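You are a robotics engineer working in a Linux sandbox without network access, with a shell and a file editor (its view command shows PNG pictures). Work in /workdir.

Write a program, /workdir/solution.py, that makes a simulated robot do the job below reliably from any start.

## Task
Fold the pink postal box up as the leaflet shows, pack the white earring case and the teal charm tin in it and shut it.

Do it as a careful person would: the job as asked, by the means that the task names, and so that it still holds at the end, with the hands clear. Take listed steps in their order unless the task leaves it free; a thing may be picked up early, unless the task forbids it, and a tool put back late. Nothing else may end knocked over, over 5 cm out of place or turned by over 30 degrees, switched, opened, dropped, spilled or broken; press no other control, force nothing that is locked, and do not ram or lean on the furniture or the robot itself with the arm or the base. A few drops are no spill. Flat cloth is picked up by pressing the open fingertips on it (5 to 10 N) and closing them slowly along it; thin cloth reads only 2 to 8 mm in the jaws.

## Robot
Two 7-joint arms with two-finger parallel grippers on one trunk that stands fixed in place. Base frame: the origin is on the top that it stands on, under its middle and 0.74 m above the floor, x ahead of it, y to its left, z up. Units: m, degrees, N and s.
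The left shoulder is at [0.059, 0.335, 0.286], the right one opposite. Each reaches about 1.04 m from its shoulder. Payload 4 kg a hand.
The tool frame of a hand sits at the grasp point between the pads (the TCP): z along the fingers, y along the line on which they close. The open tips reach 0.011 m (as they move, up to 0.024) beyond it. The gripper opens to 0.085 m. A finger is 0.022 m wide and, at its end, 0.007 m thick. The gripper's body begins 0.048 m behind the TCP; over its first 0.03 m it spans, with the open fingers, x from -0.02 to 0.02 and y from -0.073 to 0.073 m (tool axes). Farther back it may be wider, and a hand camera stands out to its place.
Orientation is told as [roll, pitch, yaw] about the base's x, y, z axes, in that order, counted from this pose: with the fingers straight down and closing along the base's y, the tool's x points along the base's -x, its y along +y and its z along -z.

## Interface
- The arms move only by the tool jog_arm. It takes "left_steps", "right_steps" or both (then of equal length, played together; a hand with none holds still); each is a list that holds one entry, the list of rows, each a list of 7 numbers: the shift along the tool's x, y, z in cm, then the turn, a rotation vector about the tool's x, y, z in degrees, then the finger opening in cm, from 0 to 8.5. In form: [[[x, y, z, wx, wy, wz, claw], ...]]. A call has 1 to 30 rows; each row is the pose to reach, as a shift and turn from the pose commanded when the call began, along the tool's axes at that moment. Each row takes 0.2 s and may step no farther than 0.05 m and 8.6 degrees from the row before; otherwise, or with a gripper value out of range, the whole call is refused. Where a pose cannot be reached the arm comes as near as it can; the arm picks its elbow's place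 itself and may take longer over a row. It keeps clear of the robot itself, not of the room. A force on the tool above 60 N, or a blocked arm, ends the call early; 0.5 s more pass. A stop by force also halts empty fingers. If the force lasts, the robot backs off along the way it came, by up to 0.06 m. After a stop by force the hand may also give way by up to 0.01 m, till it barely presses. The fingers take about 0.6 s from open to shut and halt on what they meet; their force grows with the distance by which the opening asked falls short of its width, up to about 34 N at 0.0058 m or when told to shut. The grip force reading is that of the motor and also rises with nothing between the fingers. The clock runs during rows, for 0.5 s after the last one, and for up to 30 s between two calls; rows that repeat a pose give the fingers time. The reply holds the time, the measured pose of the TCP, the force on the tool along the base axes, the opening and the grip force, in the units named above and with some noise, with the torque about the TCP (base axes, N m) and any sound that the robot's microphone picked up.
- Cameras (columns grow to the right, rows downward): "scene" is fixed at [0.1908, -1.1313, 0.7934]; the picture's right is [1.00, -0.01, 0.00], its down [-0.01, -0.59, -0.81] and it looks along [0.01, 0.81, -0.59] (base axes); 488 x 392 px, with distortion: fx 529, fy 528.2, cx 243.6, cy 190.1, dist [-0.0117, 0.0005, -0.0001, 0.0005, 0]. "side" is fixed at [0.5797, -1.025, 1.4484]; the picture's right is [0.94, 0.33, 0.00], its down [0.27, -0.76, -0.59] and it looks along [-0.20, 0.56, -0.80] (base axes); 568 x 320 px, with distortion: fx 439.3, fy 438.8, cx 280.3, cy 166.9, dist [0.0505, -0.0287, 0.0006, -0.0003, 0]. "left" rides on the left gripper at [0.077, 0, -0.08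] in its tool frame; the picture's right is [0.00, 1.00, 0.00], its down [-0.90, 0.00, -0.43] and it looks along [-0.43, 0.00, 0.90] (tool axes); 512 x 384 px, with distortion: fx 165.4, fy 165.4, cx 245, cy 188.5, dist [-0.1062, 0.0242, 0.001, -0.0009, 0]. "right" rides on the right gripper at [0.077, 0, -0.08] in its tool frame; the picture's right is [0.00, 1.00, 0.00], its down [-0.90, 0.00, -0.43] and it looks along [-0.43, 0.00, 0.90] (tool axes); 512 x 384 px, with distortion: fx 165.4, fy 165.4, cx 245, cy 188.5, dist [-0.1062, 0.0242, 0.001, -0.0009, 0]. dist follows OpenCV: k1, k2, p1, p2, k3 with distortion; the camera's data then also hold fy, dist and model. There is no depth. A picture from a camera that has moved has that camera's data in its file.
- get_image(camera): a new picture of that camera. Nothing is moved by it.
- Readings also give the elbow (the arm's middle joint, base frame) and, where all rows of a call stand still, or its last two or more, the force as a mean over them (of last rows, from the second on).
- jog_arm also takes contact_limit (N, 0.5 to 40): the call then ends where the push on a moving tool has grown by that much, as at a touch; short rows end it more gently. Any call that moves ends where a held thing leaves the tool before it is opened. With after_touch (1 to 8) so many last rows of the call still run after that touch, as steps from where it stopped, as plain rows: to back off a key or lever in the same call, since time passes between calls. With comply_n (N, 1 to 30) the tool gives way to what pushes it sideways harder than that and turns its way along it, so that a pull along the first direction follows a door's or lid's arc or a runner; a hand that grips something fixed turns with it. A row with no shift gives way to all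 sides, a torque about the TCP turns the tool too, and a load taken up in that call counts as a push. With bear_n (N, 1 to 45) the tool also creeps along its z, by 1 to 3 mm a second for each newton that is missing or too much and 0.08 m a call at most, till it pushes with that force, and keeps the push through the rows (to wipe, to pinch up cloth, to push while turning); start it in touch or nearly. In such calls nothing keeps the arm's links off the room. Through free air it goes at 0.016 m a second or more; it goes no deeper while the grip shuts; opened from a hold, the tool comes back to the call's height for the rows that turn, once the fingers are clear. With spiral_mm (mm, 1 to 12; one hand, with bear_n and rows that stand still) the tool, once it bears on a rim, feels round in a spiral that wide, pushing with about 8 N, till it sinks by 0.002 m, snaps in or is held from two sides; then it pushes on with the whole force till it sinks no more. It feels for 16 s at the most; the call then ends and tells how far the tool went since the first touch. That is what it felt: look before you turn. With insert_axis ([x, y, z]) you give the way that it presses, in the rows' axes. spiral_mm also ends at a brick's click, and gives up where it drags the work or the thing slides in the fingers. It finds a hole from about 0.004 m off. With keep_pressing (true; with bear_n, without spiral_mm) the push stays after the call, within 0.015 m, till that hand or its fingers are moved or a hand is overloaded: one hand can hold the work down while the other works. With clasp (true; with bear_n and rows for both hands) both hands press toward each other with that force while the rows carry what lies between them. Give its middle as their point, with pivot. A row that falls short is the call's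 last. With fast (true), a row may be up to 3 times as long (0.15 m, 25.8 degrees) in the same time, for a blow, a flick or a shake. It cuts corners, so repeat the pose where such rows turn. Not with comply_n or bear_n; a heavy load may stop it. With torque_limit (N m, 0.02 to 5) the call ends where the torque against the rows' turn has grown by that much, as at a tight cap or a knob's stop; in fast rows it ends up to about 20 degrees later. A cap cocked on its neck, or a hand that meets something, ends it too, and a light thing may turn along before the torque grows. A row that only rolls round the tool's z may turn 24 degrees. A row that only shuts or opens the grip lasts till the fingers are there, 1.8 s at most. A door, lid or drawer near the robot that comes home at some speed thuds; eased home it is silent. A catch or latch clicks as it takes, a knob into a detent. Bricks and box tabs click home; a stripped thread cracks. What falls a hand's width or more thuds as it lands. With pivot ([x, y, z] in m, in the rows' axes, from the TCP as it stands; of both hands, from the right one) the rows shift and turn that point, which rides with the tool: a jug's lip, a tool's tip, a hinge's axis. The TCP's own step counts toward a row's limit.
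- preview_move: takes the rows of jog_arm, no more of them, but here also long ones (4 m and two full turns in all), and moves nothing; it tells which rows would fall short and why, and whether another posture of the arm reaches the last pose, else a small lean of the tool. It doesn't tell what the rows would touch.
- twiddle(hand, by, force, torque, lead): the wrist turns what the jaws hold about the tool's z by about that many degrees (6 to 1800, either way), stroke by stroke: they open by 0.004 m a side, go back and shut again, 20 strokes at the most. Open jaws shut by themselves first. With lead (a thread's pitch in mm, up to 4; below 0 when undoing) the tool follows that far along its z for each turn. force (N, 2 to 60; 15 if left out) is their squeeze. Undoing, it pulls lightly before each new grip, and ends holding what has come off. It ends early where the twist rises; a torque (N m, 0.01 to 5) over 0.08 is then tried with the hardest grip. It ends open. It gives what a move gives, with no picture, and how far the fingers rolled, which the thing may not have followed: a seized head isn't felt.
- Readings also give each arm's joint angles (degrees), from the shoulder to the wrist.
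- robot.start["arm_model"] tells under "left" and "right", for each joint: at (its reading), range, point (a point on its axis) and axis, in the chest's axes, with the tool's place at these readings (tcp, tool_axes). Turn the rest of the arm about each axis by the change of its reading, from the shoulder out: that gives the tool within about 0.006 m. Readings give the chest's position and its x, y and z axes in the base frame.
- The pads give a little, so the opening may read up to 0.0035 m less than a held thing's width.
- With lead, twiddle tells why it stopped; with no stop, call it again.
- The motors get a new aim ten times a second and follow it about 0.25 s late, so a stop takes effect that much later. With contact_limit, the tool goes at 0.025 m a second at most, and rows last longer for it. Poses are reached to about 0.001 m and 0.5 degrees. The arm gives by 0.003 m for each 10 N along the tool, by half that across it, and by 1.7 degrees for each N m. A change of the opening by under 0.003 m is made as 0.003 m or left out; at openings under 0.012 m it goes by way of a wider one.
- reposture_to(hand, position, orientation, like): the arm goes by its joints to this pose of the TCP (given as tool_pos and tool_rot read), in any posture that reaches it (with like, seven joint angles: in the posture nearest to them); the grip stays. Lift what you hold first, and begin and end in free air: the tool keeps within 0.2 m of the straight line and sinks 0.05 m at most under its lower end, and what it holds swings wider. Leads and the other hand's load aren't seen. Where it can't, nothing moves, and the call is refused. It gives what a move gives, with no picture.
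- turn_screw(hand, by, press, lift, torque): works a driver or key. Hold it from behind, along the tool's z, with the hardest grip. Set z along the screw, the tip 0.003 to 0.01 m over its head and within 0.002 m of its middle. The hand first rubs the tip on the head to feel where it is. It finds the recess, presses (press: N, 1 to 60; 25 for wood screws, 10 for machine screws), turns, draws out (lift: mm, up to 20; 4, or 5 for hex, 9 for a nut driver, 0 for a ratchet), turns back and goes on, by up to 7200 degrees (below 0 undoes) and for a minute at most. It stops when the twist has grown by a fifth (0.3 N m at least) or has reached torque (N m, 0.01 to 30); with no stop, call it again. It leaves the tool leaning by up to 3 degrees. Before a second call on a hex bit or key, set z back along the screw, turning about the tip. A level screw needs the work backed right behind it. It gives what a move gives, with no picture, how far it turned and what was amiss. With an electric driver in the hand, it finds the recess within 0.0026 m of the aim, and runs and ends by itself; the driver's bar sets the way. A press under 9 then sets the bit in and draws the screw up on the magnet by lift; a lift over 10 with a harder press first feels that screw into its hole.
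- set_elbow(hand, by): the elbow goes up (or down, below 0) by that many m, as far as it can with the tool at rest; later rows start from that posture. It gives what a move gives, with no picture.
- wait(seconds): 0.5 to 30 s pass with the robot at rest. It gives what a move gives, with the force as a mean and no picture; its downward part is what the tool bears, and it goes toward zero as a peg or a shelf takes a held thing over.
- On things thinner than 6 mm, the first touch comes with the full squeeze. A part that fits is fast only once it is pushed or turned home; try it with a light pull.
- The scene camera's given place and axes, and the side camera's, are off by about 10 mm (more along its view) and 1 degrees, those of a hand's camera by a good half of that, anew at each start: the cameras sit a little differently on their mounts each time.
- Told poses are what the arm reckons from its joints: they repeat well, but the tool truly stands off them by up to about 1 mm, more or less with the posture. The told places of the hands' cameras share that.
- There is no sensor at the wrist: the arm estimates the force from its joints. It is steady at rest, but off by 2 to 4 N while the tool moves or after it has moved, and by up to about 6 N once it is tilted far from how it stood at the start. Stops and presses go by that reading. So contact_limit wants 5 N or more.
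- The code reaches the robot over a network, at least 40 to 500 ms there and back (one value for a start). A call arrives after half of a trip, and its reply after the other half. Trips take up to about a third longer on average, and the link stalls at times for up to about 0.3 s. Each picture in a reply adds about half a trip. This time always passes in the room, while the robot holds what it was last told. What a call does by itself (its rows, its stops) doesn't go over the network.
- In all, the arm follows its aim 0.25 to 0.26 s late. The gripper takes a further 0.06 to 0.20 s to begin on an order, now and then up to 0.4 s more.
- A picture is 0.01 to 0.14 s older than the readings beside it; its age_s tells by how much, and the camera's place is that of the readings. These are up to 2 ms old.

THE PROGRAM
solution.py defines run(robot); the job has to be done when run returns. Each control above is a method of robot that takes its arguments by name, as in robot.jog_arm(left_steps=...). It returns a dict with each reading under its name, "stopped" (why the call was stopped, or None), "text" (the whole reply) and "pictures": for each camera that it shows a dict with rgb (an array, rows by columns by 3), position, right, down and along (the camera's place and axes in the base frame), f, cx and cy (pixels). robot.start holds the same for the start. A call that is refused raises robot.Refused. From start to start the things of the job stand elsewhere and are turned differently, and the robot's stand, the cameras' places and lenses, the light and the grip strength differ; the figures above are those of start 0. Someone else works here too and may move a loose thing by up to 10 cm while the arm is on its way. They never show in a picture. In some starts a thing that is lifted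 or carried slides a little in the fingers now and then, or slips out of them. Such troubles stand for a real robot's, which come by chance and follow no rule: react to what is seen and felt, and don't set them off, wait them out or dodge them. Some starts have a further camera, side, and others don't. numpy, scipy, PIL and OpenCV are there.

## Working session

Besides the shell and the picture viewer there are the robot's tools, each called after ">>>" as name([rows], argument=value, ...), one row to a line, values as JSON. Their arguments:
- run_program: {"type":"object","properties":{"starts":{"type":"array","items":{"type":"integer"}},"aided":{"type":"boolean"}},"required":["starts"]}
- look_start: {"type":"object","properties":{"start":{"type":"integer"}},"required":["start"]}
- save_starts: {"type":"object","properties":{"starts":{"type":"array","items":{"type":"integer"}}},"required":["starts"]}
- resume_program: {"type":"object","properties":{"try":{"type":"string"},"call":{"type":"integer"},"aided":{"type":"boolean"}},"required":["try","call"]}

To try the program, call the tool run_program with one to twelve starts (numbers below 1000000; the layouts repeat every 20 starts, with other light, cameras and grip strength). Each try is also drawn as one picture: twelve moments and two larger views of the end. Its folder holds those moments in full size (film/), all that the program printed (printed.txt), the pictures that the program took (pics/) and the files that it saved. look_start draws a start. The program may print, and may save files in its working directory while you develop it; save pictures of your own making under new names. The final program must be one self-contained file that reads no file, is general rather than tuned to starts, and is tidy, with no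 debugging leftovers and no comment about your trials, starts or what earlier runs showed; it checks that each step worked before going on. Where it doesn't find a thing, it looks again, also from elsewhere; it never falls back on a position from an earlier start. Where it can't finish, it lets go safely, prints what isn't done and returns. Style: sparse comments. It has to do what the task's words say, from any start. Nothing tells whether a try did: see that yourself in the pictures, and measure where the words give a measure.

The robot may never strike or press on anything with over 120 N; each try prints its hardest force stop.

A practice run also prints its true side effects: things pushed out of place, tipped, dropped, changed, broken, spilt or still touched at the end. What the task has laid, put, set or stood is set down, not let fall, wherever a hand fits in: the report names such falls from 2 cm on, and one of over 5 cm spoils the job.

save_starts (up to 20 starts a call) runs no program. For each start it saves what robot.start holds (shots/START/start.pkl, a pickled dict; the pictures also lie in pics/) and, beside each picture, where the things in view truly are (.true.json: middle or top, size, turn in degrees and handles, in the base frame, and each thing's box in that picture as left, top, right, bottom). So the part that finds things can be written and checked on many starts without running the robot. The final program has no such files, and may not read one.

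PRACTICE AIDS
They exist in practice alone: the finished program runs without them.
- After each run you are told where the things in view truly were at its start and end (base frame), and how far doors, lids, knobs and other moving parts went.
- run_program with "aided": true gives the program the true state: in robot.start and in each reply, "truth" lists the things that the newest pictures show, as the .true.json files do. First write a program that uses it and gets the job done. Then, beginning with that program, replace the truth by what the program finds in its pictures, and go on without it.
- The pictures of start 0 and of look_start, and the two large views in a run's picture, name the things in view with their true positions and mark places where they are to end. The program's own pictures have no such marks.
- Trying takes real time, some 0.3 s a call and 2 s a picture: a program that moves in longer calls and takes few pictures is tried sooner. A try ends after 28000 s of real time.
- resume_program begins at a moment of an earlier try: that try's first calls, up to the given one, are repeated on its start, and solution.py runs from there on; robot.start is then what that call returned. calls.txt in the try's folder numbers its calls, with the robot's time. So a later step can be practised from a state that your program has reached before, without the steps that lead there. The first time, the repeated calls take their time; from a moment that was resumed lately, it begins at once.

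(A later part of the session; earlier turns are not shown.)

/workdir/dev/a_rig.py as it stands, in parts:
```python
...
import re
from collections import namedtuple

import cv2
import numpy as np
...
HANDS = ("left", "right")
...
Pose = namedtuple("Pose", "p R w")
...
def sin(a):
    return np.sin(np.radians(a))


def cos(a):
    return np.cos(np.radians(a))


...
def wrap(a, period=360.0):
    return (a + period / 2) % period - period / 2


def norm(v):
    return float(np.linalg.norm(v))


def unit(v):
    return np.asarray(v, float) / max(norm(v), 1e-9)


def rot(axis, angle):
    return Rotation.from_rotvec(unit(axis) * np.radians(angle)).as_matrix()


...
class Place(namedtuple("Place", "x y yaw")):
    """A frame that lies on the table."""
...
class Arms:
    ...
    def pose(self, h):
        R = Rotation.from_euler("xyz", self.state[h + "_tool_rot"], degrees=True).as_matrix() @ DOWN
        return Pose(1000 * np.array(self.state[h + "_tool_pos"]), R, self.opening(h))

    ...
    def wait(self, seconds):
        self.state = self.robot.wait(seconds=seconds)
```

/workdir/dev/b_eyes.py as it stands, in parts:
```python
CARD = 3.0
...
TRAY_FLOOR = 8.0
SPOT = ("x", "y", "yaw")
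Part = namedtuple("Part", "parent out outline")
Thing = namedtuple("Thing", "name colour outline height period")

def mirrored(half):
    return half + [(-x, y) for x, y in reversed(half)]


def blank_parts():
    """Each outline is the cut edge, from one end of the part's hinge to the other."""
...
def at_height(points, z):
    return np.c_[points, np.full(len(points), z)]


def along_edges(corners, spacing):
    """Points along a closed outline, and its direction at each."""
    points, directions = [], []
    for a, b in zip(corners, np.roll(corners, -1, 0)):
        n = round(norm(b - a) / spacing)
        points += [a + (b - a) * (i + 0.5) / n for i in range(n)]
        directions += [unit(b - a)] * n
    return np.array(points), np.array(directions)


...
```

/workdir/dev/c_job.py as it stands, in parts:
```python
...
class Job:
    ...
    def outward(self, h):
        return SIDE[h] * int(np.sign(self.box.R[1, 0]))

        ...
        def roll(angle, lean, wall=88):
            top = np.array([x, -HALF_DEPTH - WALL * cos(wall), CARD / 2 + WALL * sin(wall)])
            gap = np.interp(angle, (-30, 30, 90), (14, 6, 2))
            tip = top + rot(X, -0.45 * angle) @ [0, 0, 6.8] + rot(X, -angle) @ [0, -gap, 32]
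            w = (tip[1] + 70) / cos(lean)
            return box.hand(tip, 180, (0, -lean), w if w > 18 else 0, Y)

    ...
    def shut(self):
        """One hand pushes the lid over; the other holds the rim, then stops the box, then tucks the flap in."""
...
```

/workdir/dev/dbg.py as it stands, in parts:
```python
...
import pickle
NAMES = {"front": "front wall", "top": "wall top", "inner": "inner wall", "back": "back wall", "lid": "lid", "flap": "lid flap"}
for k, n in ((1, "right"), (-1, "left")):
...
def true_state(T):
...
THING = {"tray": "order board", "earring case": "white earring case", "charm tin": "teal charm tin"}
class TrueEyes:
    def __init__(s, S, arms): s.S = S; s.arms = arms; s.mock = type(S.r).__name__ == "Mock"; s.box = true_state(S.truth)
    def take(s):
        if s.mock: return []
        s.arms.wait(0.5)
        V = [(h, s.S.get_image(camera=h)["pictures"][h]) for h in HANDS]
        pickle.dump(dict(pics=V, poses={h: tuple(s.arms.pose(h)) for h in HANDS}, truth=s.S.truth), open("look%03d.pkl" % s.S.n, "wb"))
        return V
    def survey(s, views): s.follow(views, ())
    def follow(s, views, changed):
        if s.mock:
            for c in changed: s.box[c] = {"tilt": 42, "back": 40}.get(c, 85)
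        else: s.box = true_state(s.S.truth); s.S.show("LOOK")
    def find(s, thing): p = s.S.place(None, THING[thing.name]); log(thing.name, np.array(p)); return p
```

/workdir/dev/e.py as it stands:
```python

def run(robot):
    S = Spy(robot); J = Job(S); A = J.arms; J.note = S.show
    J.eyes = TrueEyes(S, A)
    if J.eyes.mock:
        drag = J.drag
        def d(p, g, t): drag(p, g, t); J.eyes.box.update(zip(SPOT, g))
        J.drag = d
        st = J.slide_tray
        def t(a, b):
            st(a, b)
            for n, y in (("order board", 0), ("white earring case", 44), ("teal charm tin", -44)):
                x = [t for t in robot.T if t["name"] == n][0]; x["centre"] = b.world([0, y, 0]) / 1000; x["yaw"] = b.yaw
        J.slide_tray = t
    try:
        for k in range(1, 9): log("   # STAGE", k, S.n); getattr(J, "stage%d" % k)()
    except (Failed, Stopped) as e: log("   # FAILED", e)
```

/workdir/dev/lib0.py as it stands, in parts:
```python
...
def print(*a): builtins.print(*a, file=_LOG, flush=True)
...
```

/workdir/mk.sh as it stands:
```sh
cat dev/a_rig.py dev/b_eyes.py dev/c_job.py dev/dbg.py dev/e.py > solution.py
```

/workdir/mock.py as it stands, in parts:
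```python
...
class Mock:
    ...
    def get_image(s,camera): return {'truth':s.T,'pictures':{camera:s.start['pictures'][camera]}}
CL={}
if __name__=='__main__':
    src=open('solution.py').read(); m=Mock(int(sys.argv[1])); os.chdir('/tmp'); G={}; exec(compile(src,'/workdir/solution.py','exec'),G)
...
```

View /workdir/v/m.png

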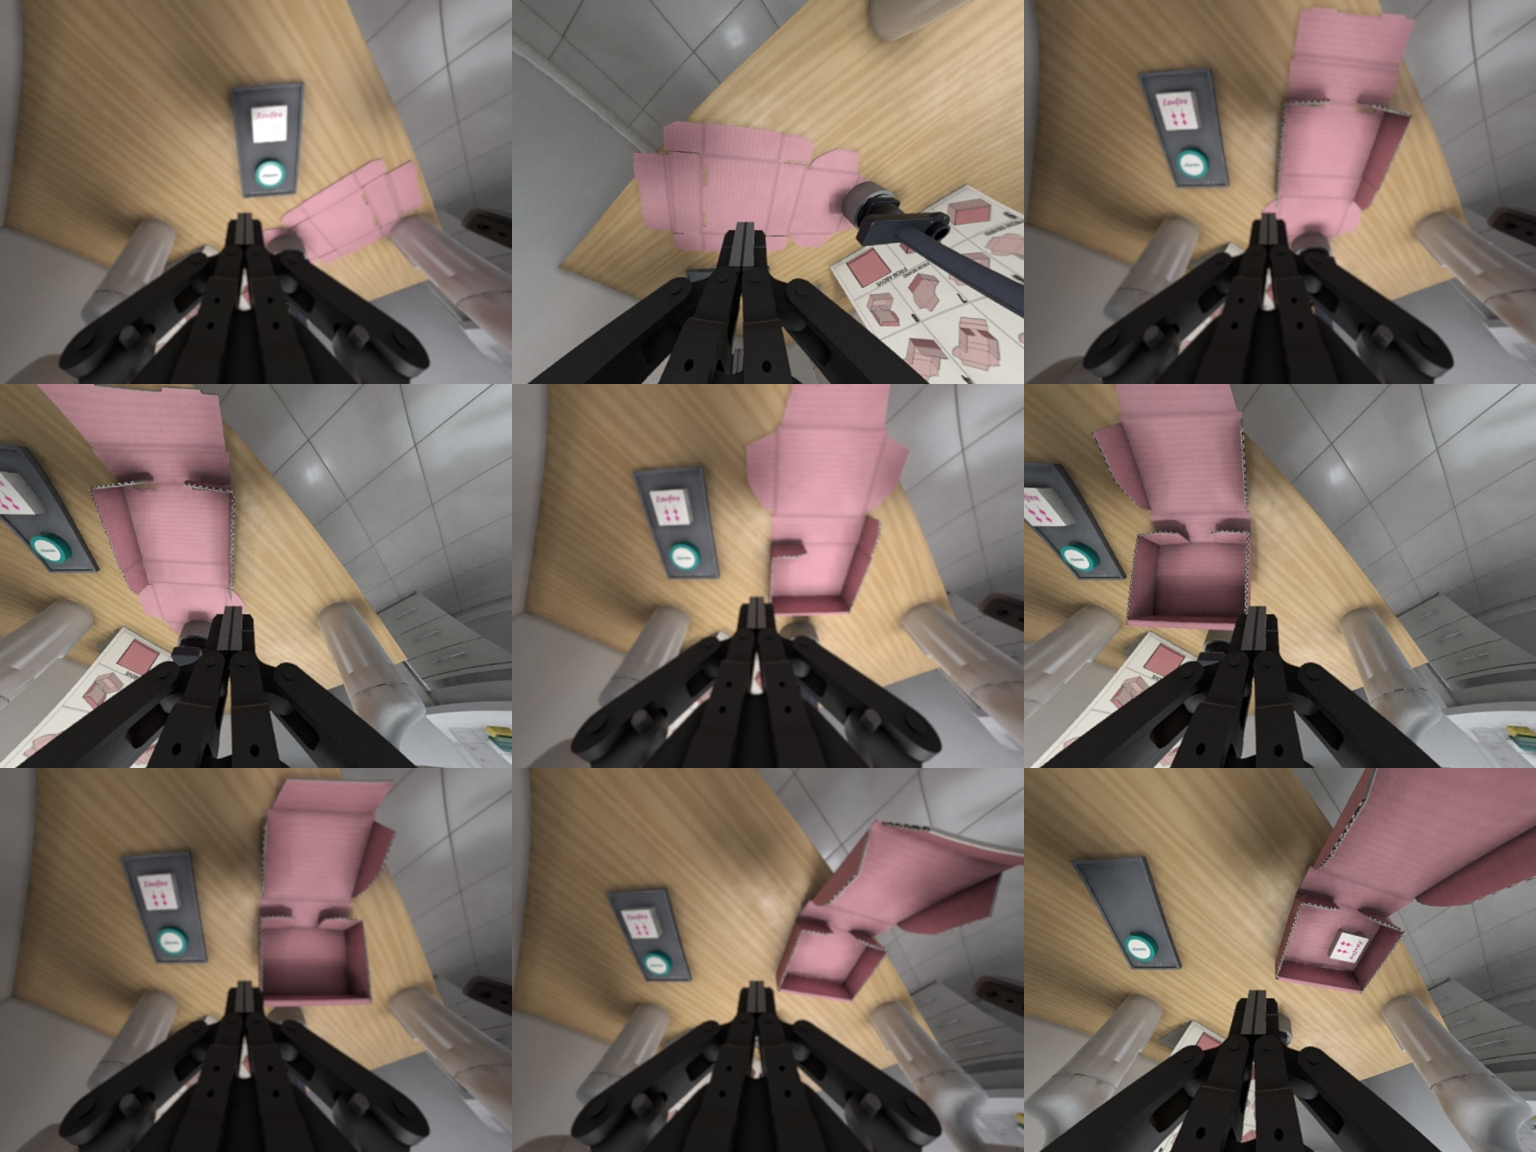

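```bash
cd /workdir && python3 - <<'E'
s=open('dev/b_eyes.py').read()
s=s[:s.index("def along_edges(")]
s=s.replace('"name colour outline height period"','"name colour outline height period plain_sides"')
s+='''def along_edges(corners):
    """Points along a closed outline, with the direction along it and out of it at each."""
    hand = np.sign(np.cross(corners, np.roll(corners, -1, 0))[:, 2].sum())
    rows = []
    for a, b in zip(corners, np.roll(corners, -1, 0)):
        n = round(norm(b - a) / 5)
        rows += [(a + (b - a) * i / n, unit(b - a), hand * np.cross(unit(b - a), Z)) for i in range(n)]
    return np.array(rows).transpose(1, 0, 2)


PARTS = blank_parts()
EDGES = {name: along_edges(part.outline) for name, part in PARTS.items()}
TRAY = Thing("tray", "grey", np.array(mirrored([(55, 100), (55, -100)])), 12.0, 180, True)
CASE = Thing("earring case", "white", np.array(mirrored([(26, 26), (26, -26)])), 18.0, 90, False)
TIN = Thing("charm tin", "teal", np.array([(27 * cos(a), 27 * sin(a)) for a in range(0, 360, 10)]), 17.0, 10, True)


def place_of(state):
    return Place(*(state[key] for key in SPOT))


def part_frames(box):
    """Rotation and shift that take each part from the flat blank to where it is."""
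    place, frames = place_of(box), {}
    for name, part in PARTS.items():
        R, shift = frames.get(part.parent, (place.R, place.origin))
        fold = rot(np.cross(part.out, Z), box[name] if part.parent else -box["tipped"] * box["back"])
        frames[name] = R @ fold, shift + R @ (part.outline[0] - fold @ part.outline[0])
    return frames


def box_faces(box, views):
    """For each view, the edges of the card's faces that are turned to it."""
    faces = [[] for _ in views]
    for name, (R, shift) in part_frames(box).items():
        edges = EDGES[name] @ R.T
        edges[0] += shift
        for view, seen in zip(views, faces):
            seen.append(edges.copy())
            seen[-1][0] += R[:, 2] * np.sign((view.position - edges[0, 0]) @ R[:, 2]) * CARD / 2
    return faces


def thing_faces(thing, state, views):
    place = place_of(state)
    edges = along_edges(at_height(thing.outline, state["z"] + thing.height)) @ place.R.T
    edges[0] += place.origin
    faces = [[edges.copy()] for _ in views]
    for view, (seen,) in zip(views, faces):
        seen[0, :, 2] -= thing.height * thing.plain_sides * (((view.position - edges[0]) * edges[2]).sum(1) > 0)
    return faces


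def ramp(value, low, high):
    return np.clip((value - low) / (high - low), 0, 1).astype(np.float32)


class View:
    """A hand camera's picture, taken with the fingers shut."""

    def __init__(self, picture, pose, mount):
        self.mount = mount
        self.position = 1000 * np.array(picture["position"])
        self.axes = np.array([picture[key] for key in ("right", "down", "along")])
        self.focus = np.array([picture["f"], picture.get("fy", picture["f"])])
        self.centre = np.array([picture["cx"], picture["cy"]])
        self.distortion = picture.get("dist", np.zeros(5))
        rgb = cv2.GaussianBlur(picture["rgb"].astype(np.float32), (0, 0), 0.6)
        self.shape = rgb.shape[:2]
        gripper = [(18, y, z) for y, z in mirrored([(18, 30), (20, -8), (45, -18), (90, -50), (130, -85)])]
        self.clear = 1 - self.filled([along_edges(np.array(gripper))[0] @ pose.R.T + pose.p])
        r, g, b = rgb.transpose(2, 0, 1)
        level = rgb.mean(2) + 20
        pink, warm, light = (r - g + 0.6 * (b - g)) / level, (r - b) / level, rgb.min(2)
        wood = (self.clear > 0) & (warm > 0.25) & (pink < 0.6 * warm)
        if wood.sum() < 500:
            wood = self.clear > 0
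        wood_pink, wood_warm, wood_light = (np.median(layer[wood]) for layer in (pink, warm, light))
        self.colours = {
            "pink": ramp(pink - wood_pink, 0, 0.32),
            "teal": ramp((g - r) / level, 0, 0.5),
            "grey": ramp(wood_warm - warm, 0.05, 0.45) * ramp(pink - wood_pink, 0.3, 0.15),
            "white": ramp(light / wood_light, 1.0, 2.2),
        }

    def project(self, points):
        q = (points - self.position) @ self.axes.T - self.mount[:3]
        q = q + np.cross(np.radians(self.mount[3:]), q)
        p = np.clip(q[..., :2] / np.maximum(q[..., 2:], 5), -3, 3)
        k1, k2, p1, p2, k3 = self.distortion
        r2 = (p * p).sum(-1, keepdims=True)
        p = p * (1 + r2 * (k1 + r2 * (k2 + r2 * k3)) + 2 * (p @ [p2, p1])[..., None]) + r2 * [p2, p1]
        return p * self.focus + self.centre

    def filled(self, outlines):
        mask = np.zeros(self.shape, np.uint8)
        for outline in outlines:
            cv2.fillPoly(mask, [np.round(self.project(outline) * 8).astype(np.int32)], 1, shift=3)
        return mask

    @staticmethod
    def sample(layer, pixels):
        return cv2.remap(layer, pixels.astype(np.float32), None, cv2.INTER_LINEAR)

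    def across(self, edges, offsets):
        """Pixels on short lines that cross the edges outward."""
        at, ahead, out = self.project(np.array([edges[0], edges[0] + edges[1], edges[0] + edges[2]]))
        normal = (ahead - at)[:, ::-1] * [1, -1]
        normal *= np.sign(((out - at) * normal).sum(1))[:, None] / (np.linalg.norm(normal, axis=1)[:, None] + 1e-9)
        return at[:, None] + normal[:, None] * np.array(offsets)[:, None], at, normal

    def match(self, faces, colour, reach):
        """Finds the outline of the faces within `reach` pixels; also tells how many points were looked for."""
        edges, offsets = np.concatenate(faces, 1), np.arange(-reach - 2, reach + 2.1, 0.5)
        lines, at, normal = self.across(edges, offsets)
        covered = self.filled([face[0] for face in faces])
        wanted = self.sample(self.clear, lines).all(1) & ~self.sample(covered, (at + 3 * normal)[:, None]).any(1)
        profile = self.sample(self.colours[colour], lines)
        drop = profile[:, :-6] - profile[:, 6:]
        best = 1 + np.argmax((drop * (1 - 0.4 * (offsets[3:-3] / reach) ** 2))[:, 1:-1], 1)
        before, peak, after = (drop[np.arange(len(best)), best + i] for i in (-1, 0, 1))
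        offset = offsets[best + 3] + np.clip((after - before) / (4 * np.maximum(2 * peak - before - after, 1e-3)), -0.3, 0.3)
        ok = wanted & (peak > 0.3)
        return edges[0, ok], normal[ok], ((at * normal).sum(1) + offset)[ok], wanted.sum()


def fit(views, faces_of, colour, state, spreads, mounts=(), reaches=(8, 4, 2, 2)):
    """Moves the keys of `spreads` (and the camera mounts) till the outline lies on the pictures' edges.

    Returns the share of the outline that does."""
    slots = [(state, key, state[key], spread) for key, spread in spreads.items()]
    slots += [(mount, i, 0.0, 4.0 if i < 3 else 0.5) for mount in mounts for i in range(6)]

    def misses(values):
        for (store, key, start, spread), value in zip(slots, values):
            store[key] = start + spread * value
        parts = [(view.project(np.concatenate(faces, 1)[0, ok]) * normal).sum(1) - found
                 for view, faces, (ok, normal, found, _) in zip(views, faces_of(state, views), matches)]
        return np.concatenate(parts)

    values, unit_steps = np.zeros(len(slots)), np.eye(len(slots))
    for reach in reaches:
        matches = [view.match(faces, colour, reach) for view, faces in zip(views, faces_of(state, views))]
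        miss = misses(values)
        slope = np.array([(misses(values + 0.01 * step) - miss) / 0.01 for step in unit_steps]).T
        change = np.zeros(len(slots))
        for _ in range(8):
            weighted = slope.T / (1 + ((miss + slope @ change) / (0.3 * reach)) ** 2)
            change = -np.linalg.solve(weighted @ slope + unit_steps, weighted @ miss + values)
        values = values + change
        miss = misses(values)
    return (abs(miss) < 1.5).sum() / max(sum(match[3] for match in matches), 20)


class Eyes:
    def __init__(self, arms):
        self.arms = arms
        self.mounts = {h: np.zeros(6) for h in HANDS}
        self.box = dict.fromkeys([*SPOT, "tipped", *PARTS], 0.0)
        self.locked = set()
        self.views = []

    def take(self):
        self.arms.wait(0.5)
        self.views = [View(self.arms.robot.get_image(camera=h)["pictures"][h], self.arms.pose(h), self.mounts[h])
                      for h in HANDS]
        return self.views

    def overlap(self, box):
        both = either = 0
        for view, faces in zip(self.views, box_faces(box, self.views)):
            model, seen = view.filled([face[0] for face in faces]), view.colours["pink"] > 0.6
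            both += np.count_nonzero(model & seen & view.clear)
            either += np.count_nonzero((model | seen) & view.clear)
        return both / max(either, 1)

    def climb(self, box, steps):
        best = self.overlap(box)
        for step in steps:
            for _ in range(8):
                before = best
                for key, by in (("x", step), ("x", -step), ("y", step), ("y", -step), ("yaw", step / 3), ("yaw", -step / 3)):
                    other = {**box, key: box[key] + by}
                    score = self.overlap(other)
                    if score > best:
                        best, box = score, other
                if best == before:
                    break
        return box

    def search(self):
        """Looks for the box over the whole table, as folded as it was last seen."""
        cells = [(x, y) for x in range(80, 481, 80) for y in range(-280, 281, 80)]
        guesses = [dict(self.box, x=x, y=y, yaw=yaw) for x, y in cells for yaw in range(0, 360, 45)]
        guesses = [self.box] + sorted(guesses, key=self.overlap)[-6:]
        self.box.update(self.climb(max((self.climb(box, (30, 12)) for box in guesses), key=self.overlap), (5,)))

    def cut_edge(self, box, name):
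        """How plainly the pictures show the part's cut edge where `box` has it."""
        total = 0.0
        for view, faces in zip(self.views, box_faces(box, self.views)):
            cut = (EDGES[name][0] - PARTS[name].outline[0]) @ PARTS[name].out > 10
            lines = view.across(faces[list(PARTS).index(name)][:, cut], (-2.0, 1.2))[0]
            inside, outside = view.sample(view.colours["pink"], lines).T
            total += ((inside - outside) * view.sample(view.clear, lines).all(1)).mean()
        return total / len(self.views)

    def sweep(self, name):
        def score(angle):
            box = {**self.box, name: angle}
            return self.cut_edge(box, name) + 8 * self.overlap(box)

        self.box[name] = max(range(0, 112, 2), key=score)

    def follow(self, changed=(), calibrate=False):
        """Brings the model of the box up to date; tells whether it agrees with the pictures."""
        known = dict(self.box)
        for lost in (False, True):
            if lost:
                self.box.update(known)
                self.search()
            if "back" in changed:
                self.box["tipped"] = max((0, 1), key=lambda tipped: self.overlap(dict(self.box, tipped=tipped)))
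            for reaches in ((10, 6, 3), (4, 2, 2)):
                for name in changed:
                    self.sweep(name)
                loose = {name: 5.0 for name in PARTS if name not in self.locked and self.box[name] > 3}
                self.agreement = fit(self.views, box_faces, "pink", self.box, dict(loose, x=30.0, y=30.0, yaw=10.0),
                                self.mounts.values() if calibrate else (), reaches)
            if self.agreement > 0.65:
                return True
        self.box.update(known)
        return False

    def from_above(self, colour, z):
        """The colour over the table at height z, in 2 mm cells, and where each cell is."""
        cells = np.stack(np.meshgrid(np.arange(0, 680, 2.0), np.arange(-440, 500, 2.0), [z]), -1)[:, :, 0]
        total = seen = 0
        for view in self.views:
            pixels = view.project(cells)
            clear = view.sample(view.clear, pixels) * ((view.position[2] - z) / np.linalg.norm(cells - view.position, axis=2)) ** 3
            total, seen = total + view.sample(view.colours[colour], pixels) * clear, seen + clear
        return (total / (seen + 1e-6)).astype(np.float32), cells

    def find(self, thing):
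        """Where the thing lies and how high its underside is, or None."""
        z = 0.0 if thing is TRAY else TRAY_FLOOR / 2
        layer, cells = self.from_above(thing.colour, z + thing.height)
        if thing is CASE:
            layer *= self.from_above("grey", z + thing.height)[0]
        half = int(np.linalg.norm(thing.outline, axis=1).max() / 2) + 10
        guesses = []
        for yaw in range(0, thing.period, 10):
            inside = np.zeros((2 * half + 1,) * 2, np.float32)
            cv2.fillPoly(inside, [np.round(thing.outline @ rot(Z, yaw)[:2, :2].T / 2 + half).astype(np.int32)], 1)
            around = cv2.dilate(inside, cv2.getStructuringElement(cv2.MORPH_ELLIPSE, (15, 15))) - inside
            score = cv2.filter2D(layer, -1, inside / inside.sum() - around / around.sum())
            guesses.append((score.max(), *cells.reshape(-1, 3)[score.argmax(), :2], yaw))
        state = dict(zip(SPOT, max(guesses)[1:]), z=z)
        spreads = dict(x=20.0, y=20.0, yaw=10.0, z=0.1 if thing is TRAY else 5.0)
        self.agreement = fit(self.views, partial(thing_faces, thing), thing.colour, state, spreads, reaches=(5, 3, 2))
        return (place_of(state), state["z"]) if self.agreement > 0.5 else None
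'''
s=s.replace("return edges[0, ok], normal[ok]","return ok, normal[ok]")
open('dev/b_eyes.py','w').write(s)
s=open('dev/a_rig.py').read()
s=s.replace("from collections import namedtuple\n","from collections import namedtuple\nfrom functools import partial\n")
open('dev/a_rig.py','w').write(s)
E
sed -i 's/dict(self.box, x=x, y=y, yaw=yaw)/{**self.box, "x": x, "y": y, "yaw": yaw}/' dev/b_eyes.py
cat > vt.py <<'E'
"""offline vision test: python3 vt.py data/DIR"""
import sys,glob,pickle,time
exec(open('dev/a_rig.py').read()+open('dev/b_eyes.py').read())
np.set_printoptions(precision=1,suppress=True,linewidth=200)
src=open('dev/dbg.py').read(); exec(src[src.index('NAMES = {'):src.index('class TrueEyes')])
def load(E,f):
    d=pickle.load(open(f,'rb')); T=true_state(d['truth']); T['tipped']=float(T.pop('tilt',0)>0) if 'tilt' in T else T['tipped']
    return [View(p,Pose(*d['poses'][h]),E.mounts[h]) for h,p in d['pics']],T,d
def draw(E,d,faces,name,sc=2):
    out=[]
    for (h,p),v,F in zip(d['pics'],E.views[-2:],faces[-2:]):
        im=cv2.resize(p['rgb'],None,fx=sc,fy=sc,interpolation=cv2.INTER_CUBIC)
        for f in F:
            for u in v.project(f[0]): cv2.circle(im,tuple(np.round((u+.5)*sc-.5).astype(int).tolist()),0,(0,0,255),1)
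        out.append(im)
    cv2.imwrite(name,np.hstack(out)[...,::-1])
def short(k): return k if isinstance(k,str) else k[0][0]+''.join('+' if i>0 else '-' for i in k[1:])
def things(E,d):
    o=''
    for th in (TRAY,CASE,TIN):
        r=E.find(th); t=d['truth'][THING[th.name]]; c=np.array(t['centre'])*1000
        o+=' | '+('none' if r is None else '%.1f,%.1f,%.0f,z%.0f'%(r[0].x-c[0],r[0].y-c[1],wrap(r[0].yaw-t['yaw'],th.period)*(th is not TIN),r[1]))+' a%.2f'%E.agreement
    return o
if __name__=='__main__':
    E=Eyes(None); F=sorted(glob.glob(sys.argv[1]+'/*.pkl')); i=0
    yawed=lambda f: abs(pickle.load(open(f,'rb'))['poses']['left'][1][1,0])>.5
    while i<len(F):
        t0=time.time(); V,T,d=load(E,F[i]); cal=i+2<len(F) and yawed(F[i+1]); n=F[i][-7:-4]
        E.views=V
        if cal:
            if i==0: E.search()
            E.views=V+load(E,F[i+1])[0]+load(E,F[i+2])[0]; i+=2
        i+=1
        if T['inner']>80 and not E.locked:
            L={'front':90,'top':82,'inner':98,**{('side',k):89 for k in (1,-1)},**{('ear',k,-1):90 for k in (1,-1)}}; E.box.update(L); E.locked=set(L)
        ch=[k for k in NAMES if k not in E.locked and abs(T[k]-E.box[k])>10]
        if T['tipped']!=E.box['tipped'] or 'back' in ch: E.box['back']=42 if T['back']<70 else 90; ch=list({*ch,'back'})
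        if T['lid']>80: E.box.update({'lid':92,'back':90,'flap':88,('wing',1):88,('wing',-1):88}); ch=['lid']
        if i>3 and np.hypot(T['x']-E.box['x'],T['y']-E.box['y'])>10: E.box.update(x=T['x']+4,y=T['y']-4,yaw=T['yaw']+2)
        ok=E.follow(ch,cal); B=E.box
        print(n,'' if ok else 'LOST','a%.2f'%E.agreement,'%.1f,%.1f,%.1f'%(B['x']-T['x'],B['y']-T['y'],wrap(B['yaw']-T['yaw'])),' '.join('%s%.0f/%.0f'%(short(k)+':',B[k],T[k]) for k in NAMES if k not in E.locked and (abs(B[k]-T[k])>2.5 or k in ch)),things(E,d) if len(sys.argv)>2 and (cal or T['flap']>30 or i==4) else '','%.0fs'%(time.time()-t0))
        if cal: print('   ',E.mounts['left'],E.mounts['right'])
        else: draw(E,d,box_faces(B,E.views),'v/f%s.png'%n)
E
python3 vt.py data/045_5 t; python3 vt.py data/045_6 t
```

```text
007  a0.83 -0.8,1.7,-0.8   | -0.2,0.3,0,z-0 a0.85 | 0.0,-1.5,0,z4 a0.81 | 0.6,-0.5,-0,z8 a0.92 3s
    [ 5.6 -2.9 -7.4  0.1  0.8 -0.6] [ 8.9 -4.3 14.9 -0.2  0.7 -1. ]
032  a0.86 0.6,1.9,-0.9   | 0.3,-0.8,-1,z-0 a0.73 | -0.5,-1.3,-0,z6 a0.97 | none a0.18 1s
042  a0.91 -0.5,-0.0,-0.6   0s
053  a0.90 -0.4,-0.9,-0.6   0s
063  a0.88 0.3,-1.3,-0.7   0s
073  a0.84 -0.4,-0.8,-0.5   0s
078  a0.88 0.3,0.1,0.2   | -0.8,1.1,1,z-0 a0.91 | -1.2,-0.7,1,z8 a0.98 | -1.5,0.0,0,z8 a0.98 1s
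    [ 2.2  0.4 -7.1 -0.6  0.4 -0.4] [ 7.1 -1.6 14.1 -0.7  0.2 -0.2]
109  a0.96 0.2,1.4,0.1 s+:81/81  1s
124  a0.88 0.3,2.4,0.0 s-:79/81  1s
136  a0.88 0.1,2.6,0.2 e+-:81/83  0s
148  a0.79 0.1,1.5,0.2 e+-:86/83 e--:88/84  1s
166  a0.76 3.0,1.4,0.1 front:0/6 e+-:88/83 e--:89/84  0s
181  a0.83 -2.5,2.1,0.0 front:39/41 e+-:89/83 e--:88/84  1s
202  a0.82 0.1,1.5,0.1   0s
212  a0.81 -0.9,-0.7,0.3   0s
224  a0.85 -1.0,0.0,0.3 e-+:88/88  0s
236  a0.87 -0.9,0.0,0.3 e++:88/88  0s
250  a0.80 -1.0,0.3,0.0 back:41/43  1s
265  a0.83 -0.9,0.1,0.5 e++:83/87 w-:80/83  1s
279  a0.85 -1.7,-0.3,-0.2 w+:82/83 e++:84/87  1s
294  a0.85 -1.2,0.4,0.3 flap:59/60  | -1.4,2.6,0,z-0 a0.76 | -1.7,-0.5,0,z8 a0.98 | -4.4,2.4,0,z5 a0.86 1s
305  a0.85 -1.4,0.6,0.3 back:40/40 w+:79/83 e++:82/87  | -2.5,3.1,0,z-0 a0.70 | -2.1,-0.3,1,z7 a0.98 | none a0.24 1s
311  a0.90 -1.9,0.8,-0.1 w+:66/83  | -1.5,1.6,0,z-0 a0.81 | -2.3,0.2,1,z7 a0.99 | -2.5,0.4,-0,z8 a1.00 1s
325  a0.85 -1.6,0.4,0.6 w+:79/83 e++:84/87 e-+:89/86  | -2.5,2.9,0,z-0 a0.74 | -0.3,1.0,-1,z4 a0.97 | none a0.17 1s
330  a0.91 -2.0,0.9,-0.0 w+:65/83 e-+:89/86  | -1.5,1.6,0,z-0 a0.82 | -2.6,-1.0,-0,z-0 a0.97 | -2.4,0.4,-0,z8 a1.00 1s
343  a0.83 -1.2,0.5,0.5 w+:78/83 e++:84/87 e-+:91/86  | -2.1,3.0,0,z-0 a0.78 | -1.0,1.1,-0,z3 a0.97 | -6.0,0.4,0,z-0 a0.72 1s
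008  a0.89 2.4,1.3,0.1   | -0.2,1.2,-1,z-0 a0.97 | 0.9,-0.6,-0,z8 a0.97 | 0.7,0.2,0,z10 a1.00 3s
    [ 1.4 -4.7 -1.1 -0.1  1.  -0.7] [-1.  -6.4  0.6  0.1  0.2 -0.4]
031  a0.95 2.9,1.5,0.0   | 3.4,3.9,-0,z-0 a0.70 | -0.6,2.2,-0,z6 a0.99 | -0.3,5.2,0,z4 a0.68 1s
041  a0.95 2.8,1.2,0.1   0s
051  a0.93 2.4,0.7,-0.1   0s
061  a0.95 2.5,1.2,-0.2   0s
066  a0.89 1.5,0.9,0.1   | 1.8,-0.3,1,z-0 a0.66 | -0.4,-2.2,1,z9 a0.95 | -0.5,-1.0,-0,z10 a1.00 1s
    [-1.9 -5.   1.3 -0.1  0.4 -0.7] [ 0.3 -4.8  1.8 -0.1  0.3 -0.3]
096  a0.93 1.4,1.1,0.2 s+:82/82  1s
111  a0.91 1.6,-1.3,0.2 s+:79/82 s-:83/81  1s
123  a0.82 1.1,2.4,0.1 e+-:84/83  1s
136  a0.85 1.3,0.4,0.2 e+-:87/83 e--:83/84  1s
153  a0.78 -1.5,0.0,0.3 front:39/41 e+-:86/83  1s
174  a0.84 1.4,-0.3,-0.0   0s
185  a0.73 0.6,0.3,0.3   0s
197  a0.81 0.6,0.0,0.3 e-+:88/88  1s
209  a0.90 0.5,0.1,0.2 e++:88/88  1s
223  a0.85 -0.1,-0.7,0.3 back:41/42  1s
238  a0.85 0.2,-0.1,0.4 e++:85/87 w-:81/84  1s
252  a0.89 -0.3,-0.7,0.8 w+:83/84 e++:84/87  1s
267  a0.87 -0.3,-0.3,0.2 flap:60/62  | 3.2,1.8,0,z-0 a0.62 | -0.3,-1.3,1,z8 a0.95 | -0.9,-0.1,-0,z9 a1.00 1s
278  a0.90 0.0,-0.1,0.2 back:40/39 e++:84/87  | 4.3,2.7,-0,z-0 a0.55 | -0.5,-1.9,1,z8 a0.95 | none a0.12 1s
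283  a0.95 -0.1,0.9,0.1 w+:78/84 w-:91/84  | 3.5,0.7,-0,z-0 a0.58 | -0.4,-0.7,1,z7 a0.96 | -0.5,-0.1,-0,z9 a1.00 1s
295  a0.90 0.3,-0.0,0.3 w+:81/84 e-+:91/87  | 4.7,2.7,0,z-0 a0.51 | -0.1,-0.4,1,z2 a0.96 | -2.4,1.6,-0,z6 a0.77 1s
300  a0.96 0.2,1.2,-0.1 w+:78/84 w-:91/84 e-+:91/87  | 3.4,-0.6,0,z-0 a0.69 | 1.6,0.6,1,z3 a0.95 | -0.4,-0.3,0,z9 a1.00 1s
313  a0.91 0.2,0.1,0.2 w+:81/84 e-+:92/87  | 4.7,2.7,0,z-0 a0.54 | -0.0,-0.4,1,z2 a0.96 | -0.8,-0.9,0,z0 a0.62 1s
```

```bash
cd /workdir && ls && cat mk.sh && cat dev/a_rig.py
```

```text
data
dev
kin.py
mk.sh
mock.py
mockall.sh
mont.py
ortho.py
pics
runs
shots
solution.py
start0
tools_truth.py
topdown.py
v
vt.py
cat dev/a_rig.py dev/b_eyes.py dev/c_job.py dev/dbg.py dev/e.py > solution.py
"""Folds the postal box, packs the case and the tin, and shuts it. Lengths in mm, angles in degrees."""
import re
from collections import namedtuple
from functools import partial

import cv2
import numpy as np
from scipy.spatial.transform import Rotation

X, Y, Z = np.eye(3)
DOWN = np.diag([-1.0, 1.0, -1.0])
HANDS = ("left", "right")
OTHER = {"left": "right", "right": "left"}
SIDE = {"left": 1, "right": -1}
UPPER_ARM, FOREARM, WRIST_TO_TCP = 421.0, 314.0, 310.0

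Pose = namedtuple("Pose", "p R w")


class Failed(Exception):
    """A step could not be done."""


class Stopped(Exception):
    """A move did not go as planned; its step may be tried again."""


def sin(a):
    return np.sin(np.radians(a))


def cos(a):
    return np.cos(np.radians(a))


def heading(v):
    return np.degrees(np.arctan2(v[1], v[0]))


def wrap(a, period=360.0):
    return (a + period / 2) % period - period / 2


def norm(v):
    return float(np.linalg.norm(v))


def unit(v):
    return np.asarray(v, float) / max(norm(v), 1e-9)


def rot(axis, angle):
    return Rotation.from_rotvec(unit(axis) * np.radians(angle)).as_matrix()


def turn_between(A, B):
    return Rotation.from_matrix(A.T @ B).as_rotvec(degrees=True)


def angle_about(axis, a, b):
    return heading([a @ b, np.cross(a, b) @ axis])


def tip_reach(w):
    return np.sqrt(57.5 ** 2 - (w / 2 - 5.6) ** 2) - 33.0


def tip_of(pose):
    return pose.p + pose.R[:, 2] * tip_reach(pose.w)


def shifted(pose, by):
    return pose._replace(p=pose.p + by)


class Place(namedtuple("Place", "x y yaw")):
    """A frame that lies on the table."""

    @property
    def R(self):
        return rot(Z, self.yaw)

    @property
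    def origin(self):
        return np.array([self.x, self.y, 0.0])

    def world(self, points):
        return np.asarray(points, float) @ self.R.T + self.origin

    def local(self, points):
        return (np.asarray(points, float) - self.origin) @ self.R

    def hand(self, tip, camera, lean=(0, 0), w=0.0, finger=None):
        """Pose with the fingertips at `tip`, or the pad's edge of the finger that lies toward `finger`."""
        R = rot([-lean[1], lean[0], 0], np.hypot(*lean)) @ rot(Z, camera - 180) @ DOWN
        p = np.asarray(tip, float) - R[:, 2] * tip_reach(w)
        if finger is not None:
            p = p - R[:, 1] * np.sign(R[:, 1] @ finger) * w / 2
        return Pose(self.world(p), self.R @ R, w)


BASE = Place(0.0, 0.0, 0.0)


class Arms:
    def __init__(self, robot):
        self.robot = robot
        self.state = robot.start
        chest = np.array(self.state["chest position"])
        self.shoulder = {h: 1000 * (chest + [0.06, 0.33 * SIDE[h], 0]) for h in HANDS}
        self.aim = {h: self.pose(h) for h in HANDS}

    def pose(self, h):
        R = Rotation.from_euler("xyz", self.state[h + "_tool_rot"], degrees=True).as_matrix() @ DOWN
        return Pose(1000 * np.array(self.state[h + "_tool_pos"]), R, self.opening(h))

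    def opening(self, h):
        return float(np.clip(1000 * self.state[h + "_gripper_width"], 0, 85))

    def force(self, h):
        return np.array(self.state[h + "_force"])

    def sync(self, h):
        self.aim[h] = self.pose(h)._replace(w=self.aim[h].w)

    def posture(self, h, pose):
        """Wrist distance, elbow, wrist bend and wrist roll of the elbow-up posture."""
        z = pose.R[:, 2]
        wrist = pose.p - WRIST_TO_TCP * z - self.shoulder[h]
        d, u = norm(wrist), unit(wrist)
        along = np.clip((UPPER_ARM ** 2 - FOREARM ** 2 + d * d) / (2 * d), -UPPER_ARM, UPPER_ARM)
        elbow = u * along + unit(Z - u * u[2]) * np.sqrt(UPPER_ARM ** 2 - along ** 2)
        forearm = unit(wrist - elbow)
        bend = np.degrees(np.arccos(np.clip(forearm @ z, -1, 1)))
        across = rot(np.cross(z, forearm), bend) @ pose.R[:, 1]
        roll = SIDE[h] * angle_about(forearm, np.cross(u, Z), across)
        return d, elbow + self.shoulder[h], bend, roll

    def reaches(self, h, pose):
        d, _, bend, roll = self.posture(h, pose)
        return 252 < d < 715 and 8 < bend < 112 and abs(roll) < 160

    def move(self, ways, step=40.0, turn=8.0, carrying=False, **options):
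        """Plays the hands' waypoints together."""
        ways = {h: way if isinstance(way, list) else [way] for h, way in ways.items()}
        rows = {h: [] for h in ways}
        last = {h: self.aim[h] for h in ways}
        for k in range(max(map(len, ways.values()))):
            goal = {h: way[min(k, len(way) - 1)] for h, way in ways.items()}
            spin = {h: turn_between(last[h].R, goal[h].R) for h in ways}
            n = 1 + int(max(max(norm(goal[h].p - last[h].p) / step, norm(spin[h]) / turn) for h in ways))
            for h in ways:
                for f in np.arange(1, n + 1) / n:
                    rows[h].append(Pose(last[h].p + f * (goal[h].p - last[h].p),
                                        last[h].R @ rot(spin[h], f * norm(spin[h])), goal[h].w))
            last = goal
        done, total = 0, len(next(iter(rows.values())))
        while done < total:
            steps, last = {}, dict(self.aim)
            for h in rows:
                p, R, _ = self.aim[h]
                part = rows[h][done:done + 30]
                steps[h + "_steps"] = [[np.r_[R.T @ (r.p - p) / 10, turn_between(R, r.R), r.w / 10].tolist()
                                        for r in part]]
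                last[h] = part[-1]
            self.state = self.robot.jog_arm(**steps, **options)
            self.aim = dict(last)
            stop = self.state["stopped"]
            short = [h for h in HANDS if stop or h + " hand out" in self.state["text"]]
            for h in short:
                self.sync(h)
            if stop and "left the tool" in stop and not carrying:
                # Card that gives way between the fingers reads as a lost grip.
                rows = {h: rows.get(h, [last[h]] * total) for h in HANDS}
                row = re.search(r"row (\d+)", stop)
                done += int(row[1]) - 1 if row else 0
            elif stop:
                raise Stopped(stop)
            else:
                done += 30

    def swing(self, h, goal):
        """Free-air waypoints to `goal` that roll the way round which the wrist allows."""
        start = self.aim[h]
        axis = np.cross(start.R[:, 2], goal.R[:, 2])
        tilt = heading([start.R[:, 2] @ goal.R[:, 2], norm(axis)])
        twist = angle_about(goal.R[:, 2], rot(axis, tilt) @ start.R[:, 0], goal.R[:, 0])

        def way(twist):
            n = 1 + int(max(np.hypot(tilt, twist) / 15, norm(goal.p - start.p) / 55))
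            return [Pose(start.p + f * (goal.p - start.p), rot(axis, f * tilt) @ start.R @ rot(Z, f * twist), goal.w)
                    for f in np.arange(1, n + 1) / n]

        roll = self.state[h + "_joint angles"][6]
        for pose in way(twist):
            roll += wrap(self.posture(h, pose)[3] - roll)
        return way(twist - SIDE[h] * 360 * round(roll / 360))

    def fly(self, goals):
        """Moves through free air, keeping the elbows up."""
        for _ in range(6):
            for h in goals:
                self.sync(h)
            ways = {h: self.swing(h, goal) for h, goal in goals.items()
                    if norm(goal.p - self.aim[h].p) > 2 or norm(turn_between(goal.R, self.aim[h].R)) > 1
                    or goal.w != self.aim[h].w}
            if not ways:
                return
            longest = max(map(len, ways.values()))
            for h, way in ways.items():
                if SIDE[h] * (goals[h].p - self.aim[h].p)[1] < 0:
                    # A hand that moves inward lets the other get away first.
                    way[:0] = [self.aim[h]] * (longest - len(way))
            self.move({h: way[:10] for h, way in ways.items()}, step=60, turn=16, fast=True)
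            for h in ways:
                if norm(1000 * np.array(self.state[h + "_elbow"]) - self.posture(h, self.pose(h))[1]) > 70:
                    self.state = self.robot.set_elbow(hand=h, by=0.3)
        raise Stopped("a hand could not get to its place")

    def unwind(self, goals):
        """Goes to the goals and into the plain elbow-up posture."""
        self.fly(goals)
        for h in goals:
            joints = self.state[h + "_joint angles"]
            if joints[1] < 0 or joints[3] < 0 or joints[5] < 0 or max(abs(joints[2]), abs(joints[4])) > 90:
                self.state = self.robot.reposture_to(hand=h, position=list(self.state[h + "_tool_pos"]),
                                                     orientation=list(self.state[h + "_tool_rot"]),
                                                     like=[0, 30, 0, 110, 0, 40, 0])
                self.sync(h)

    def rise(self, hands, height, apart=0.0):
        self.move({h: shifted(self.aim[h], [0, SIDE[h] * apart, max(0.0, height - tip_of(self.aim[h])[2])])
                   for h in hands}, step=30)
        for h in hands:
            self.sync(h)

    def wait(self, seconds):
        self.state = self.robot.wait(seconds=seconds)
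```

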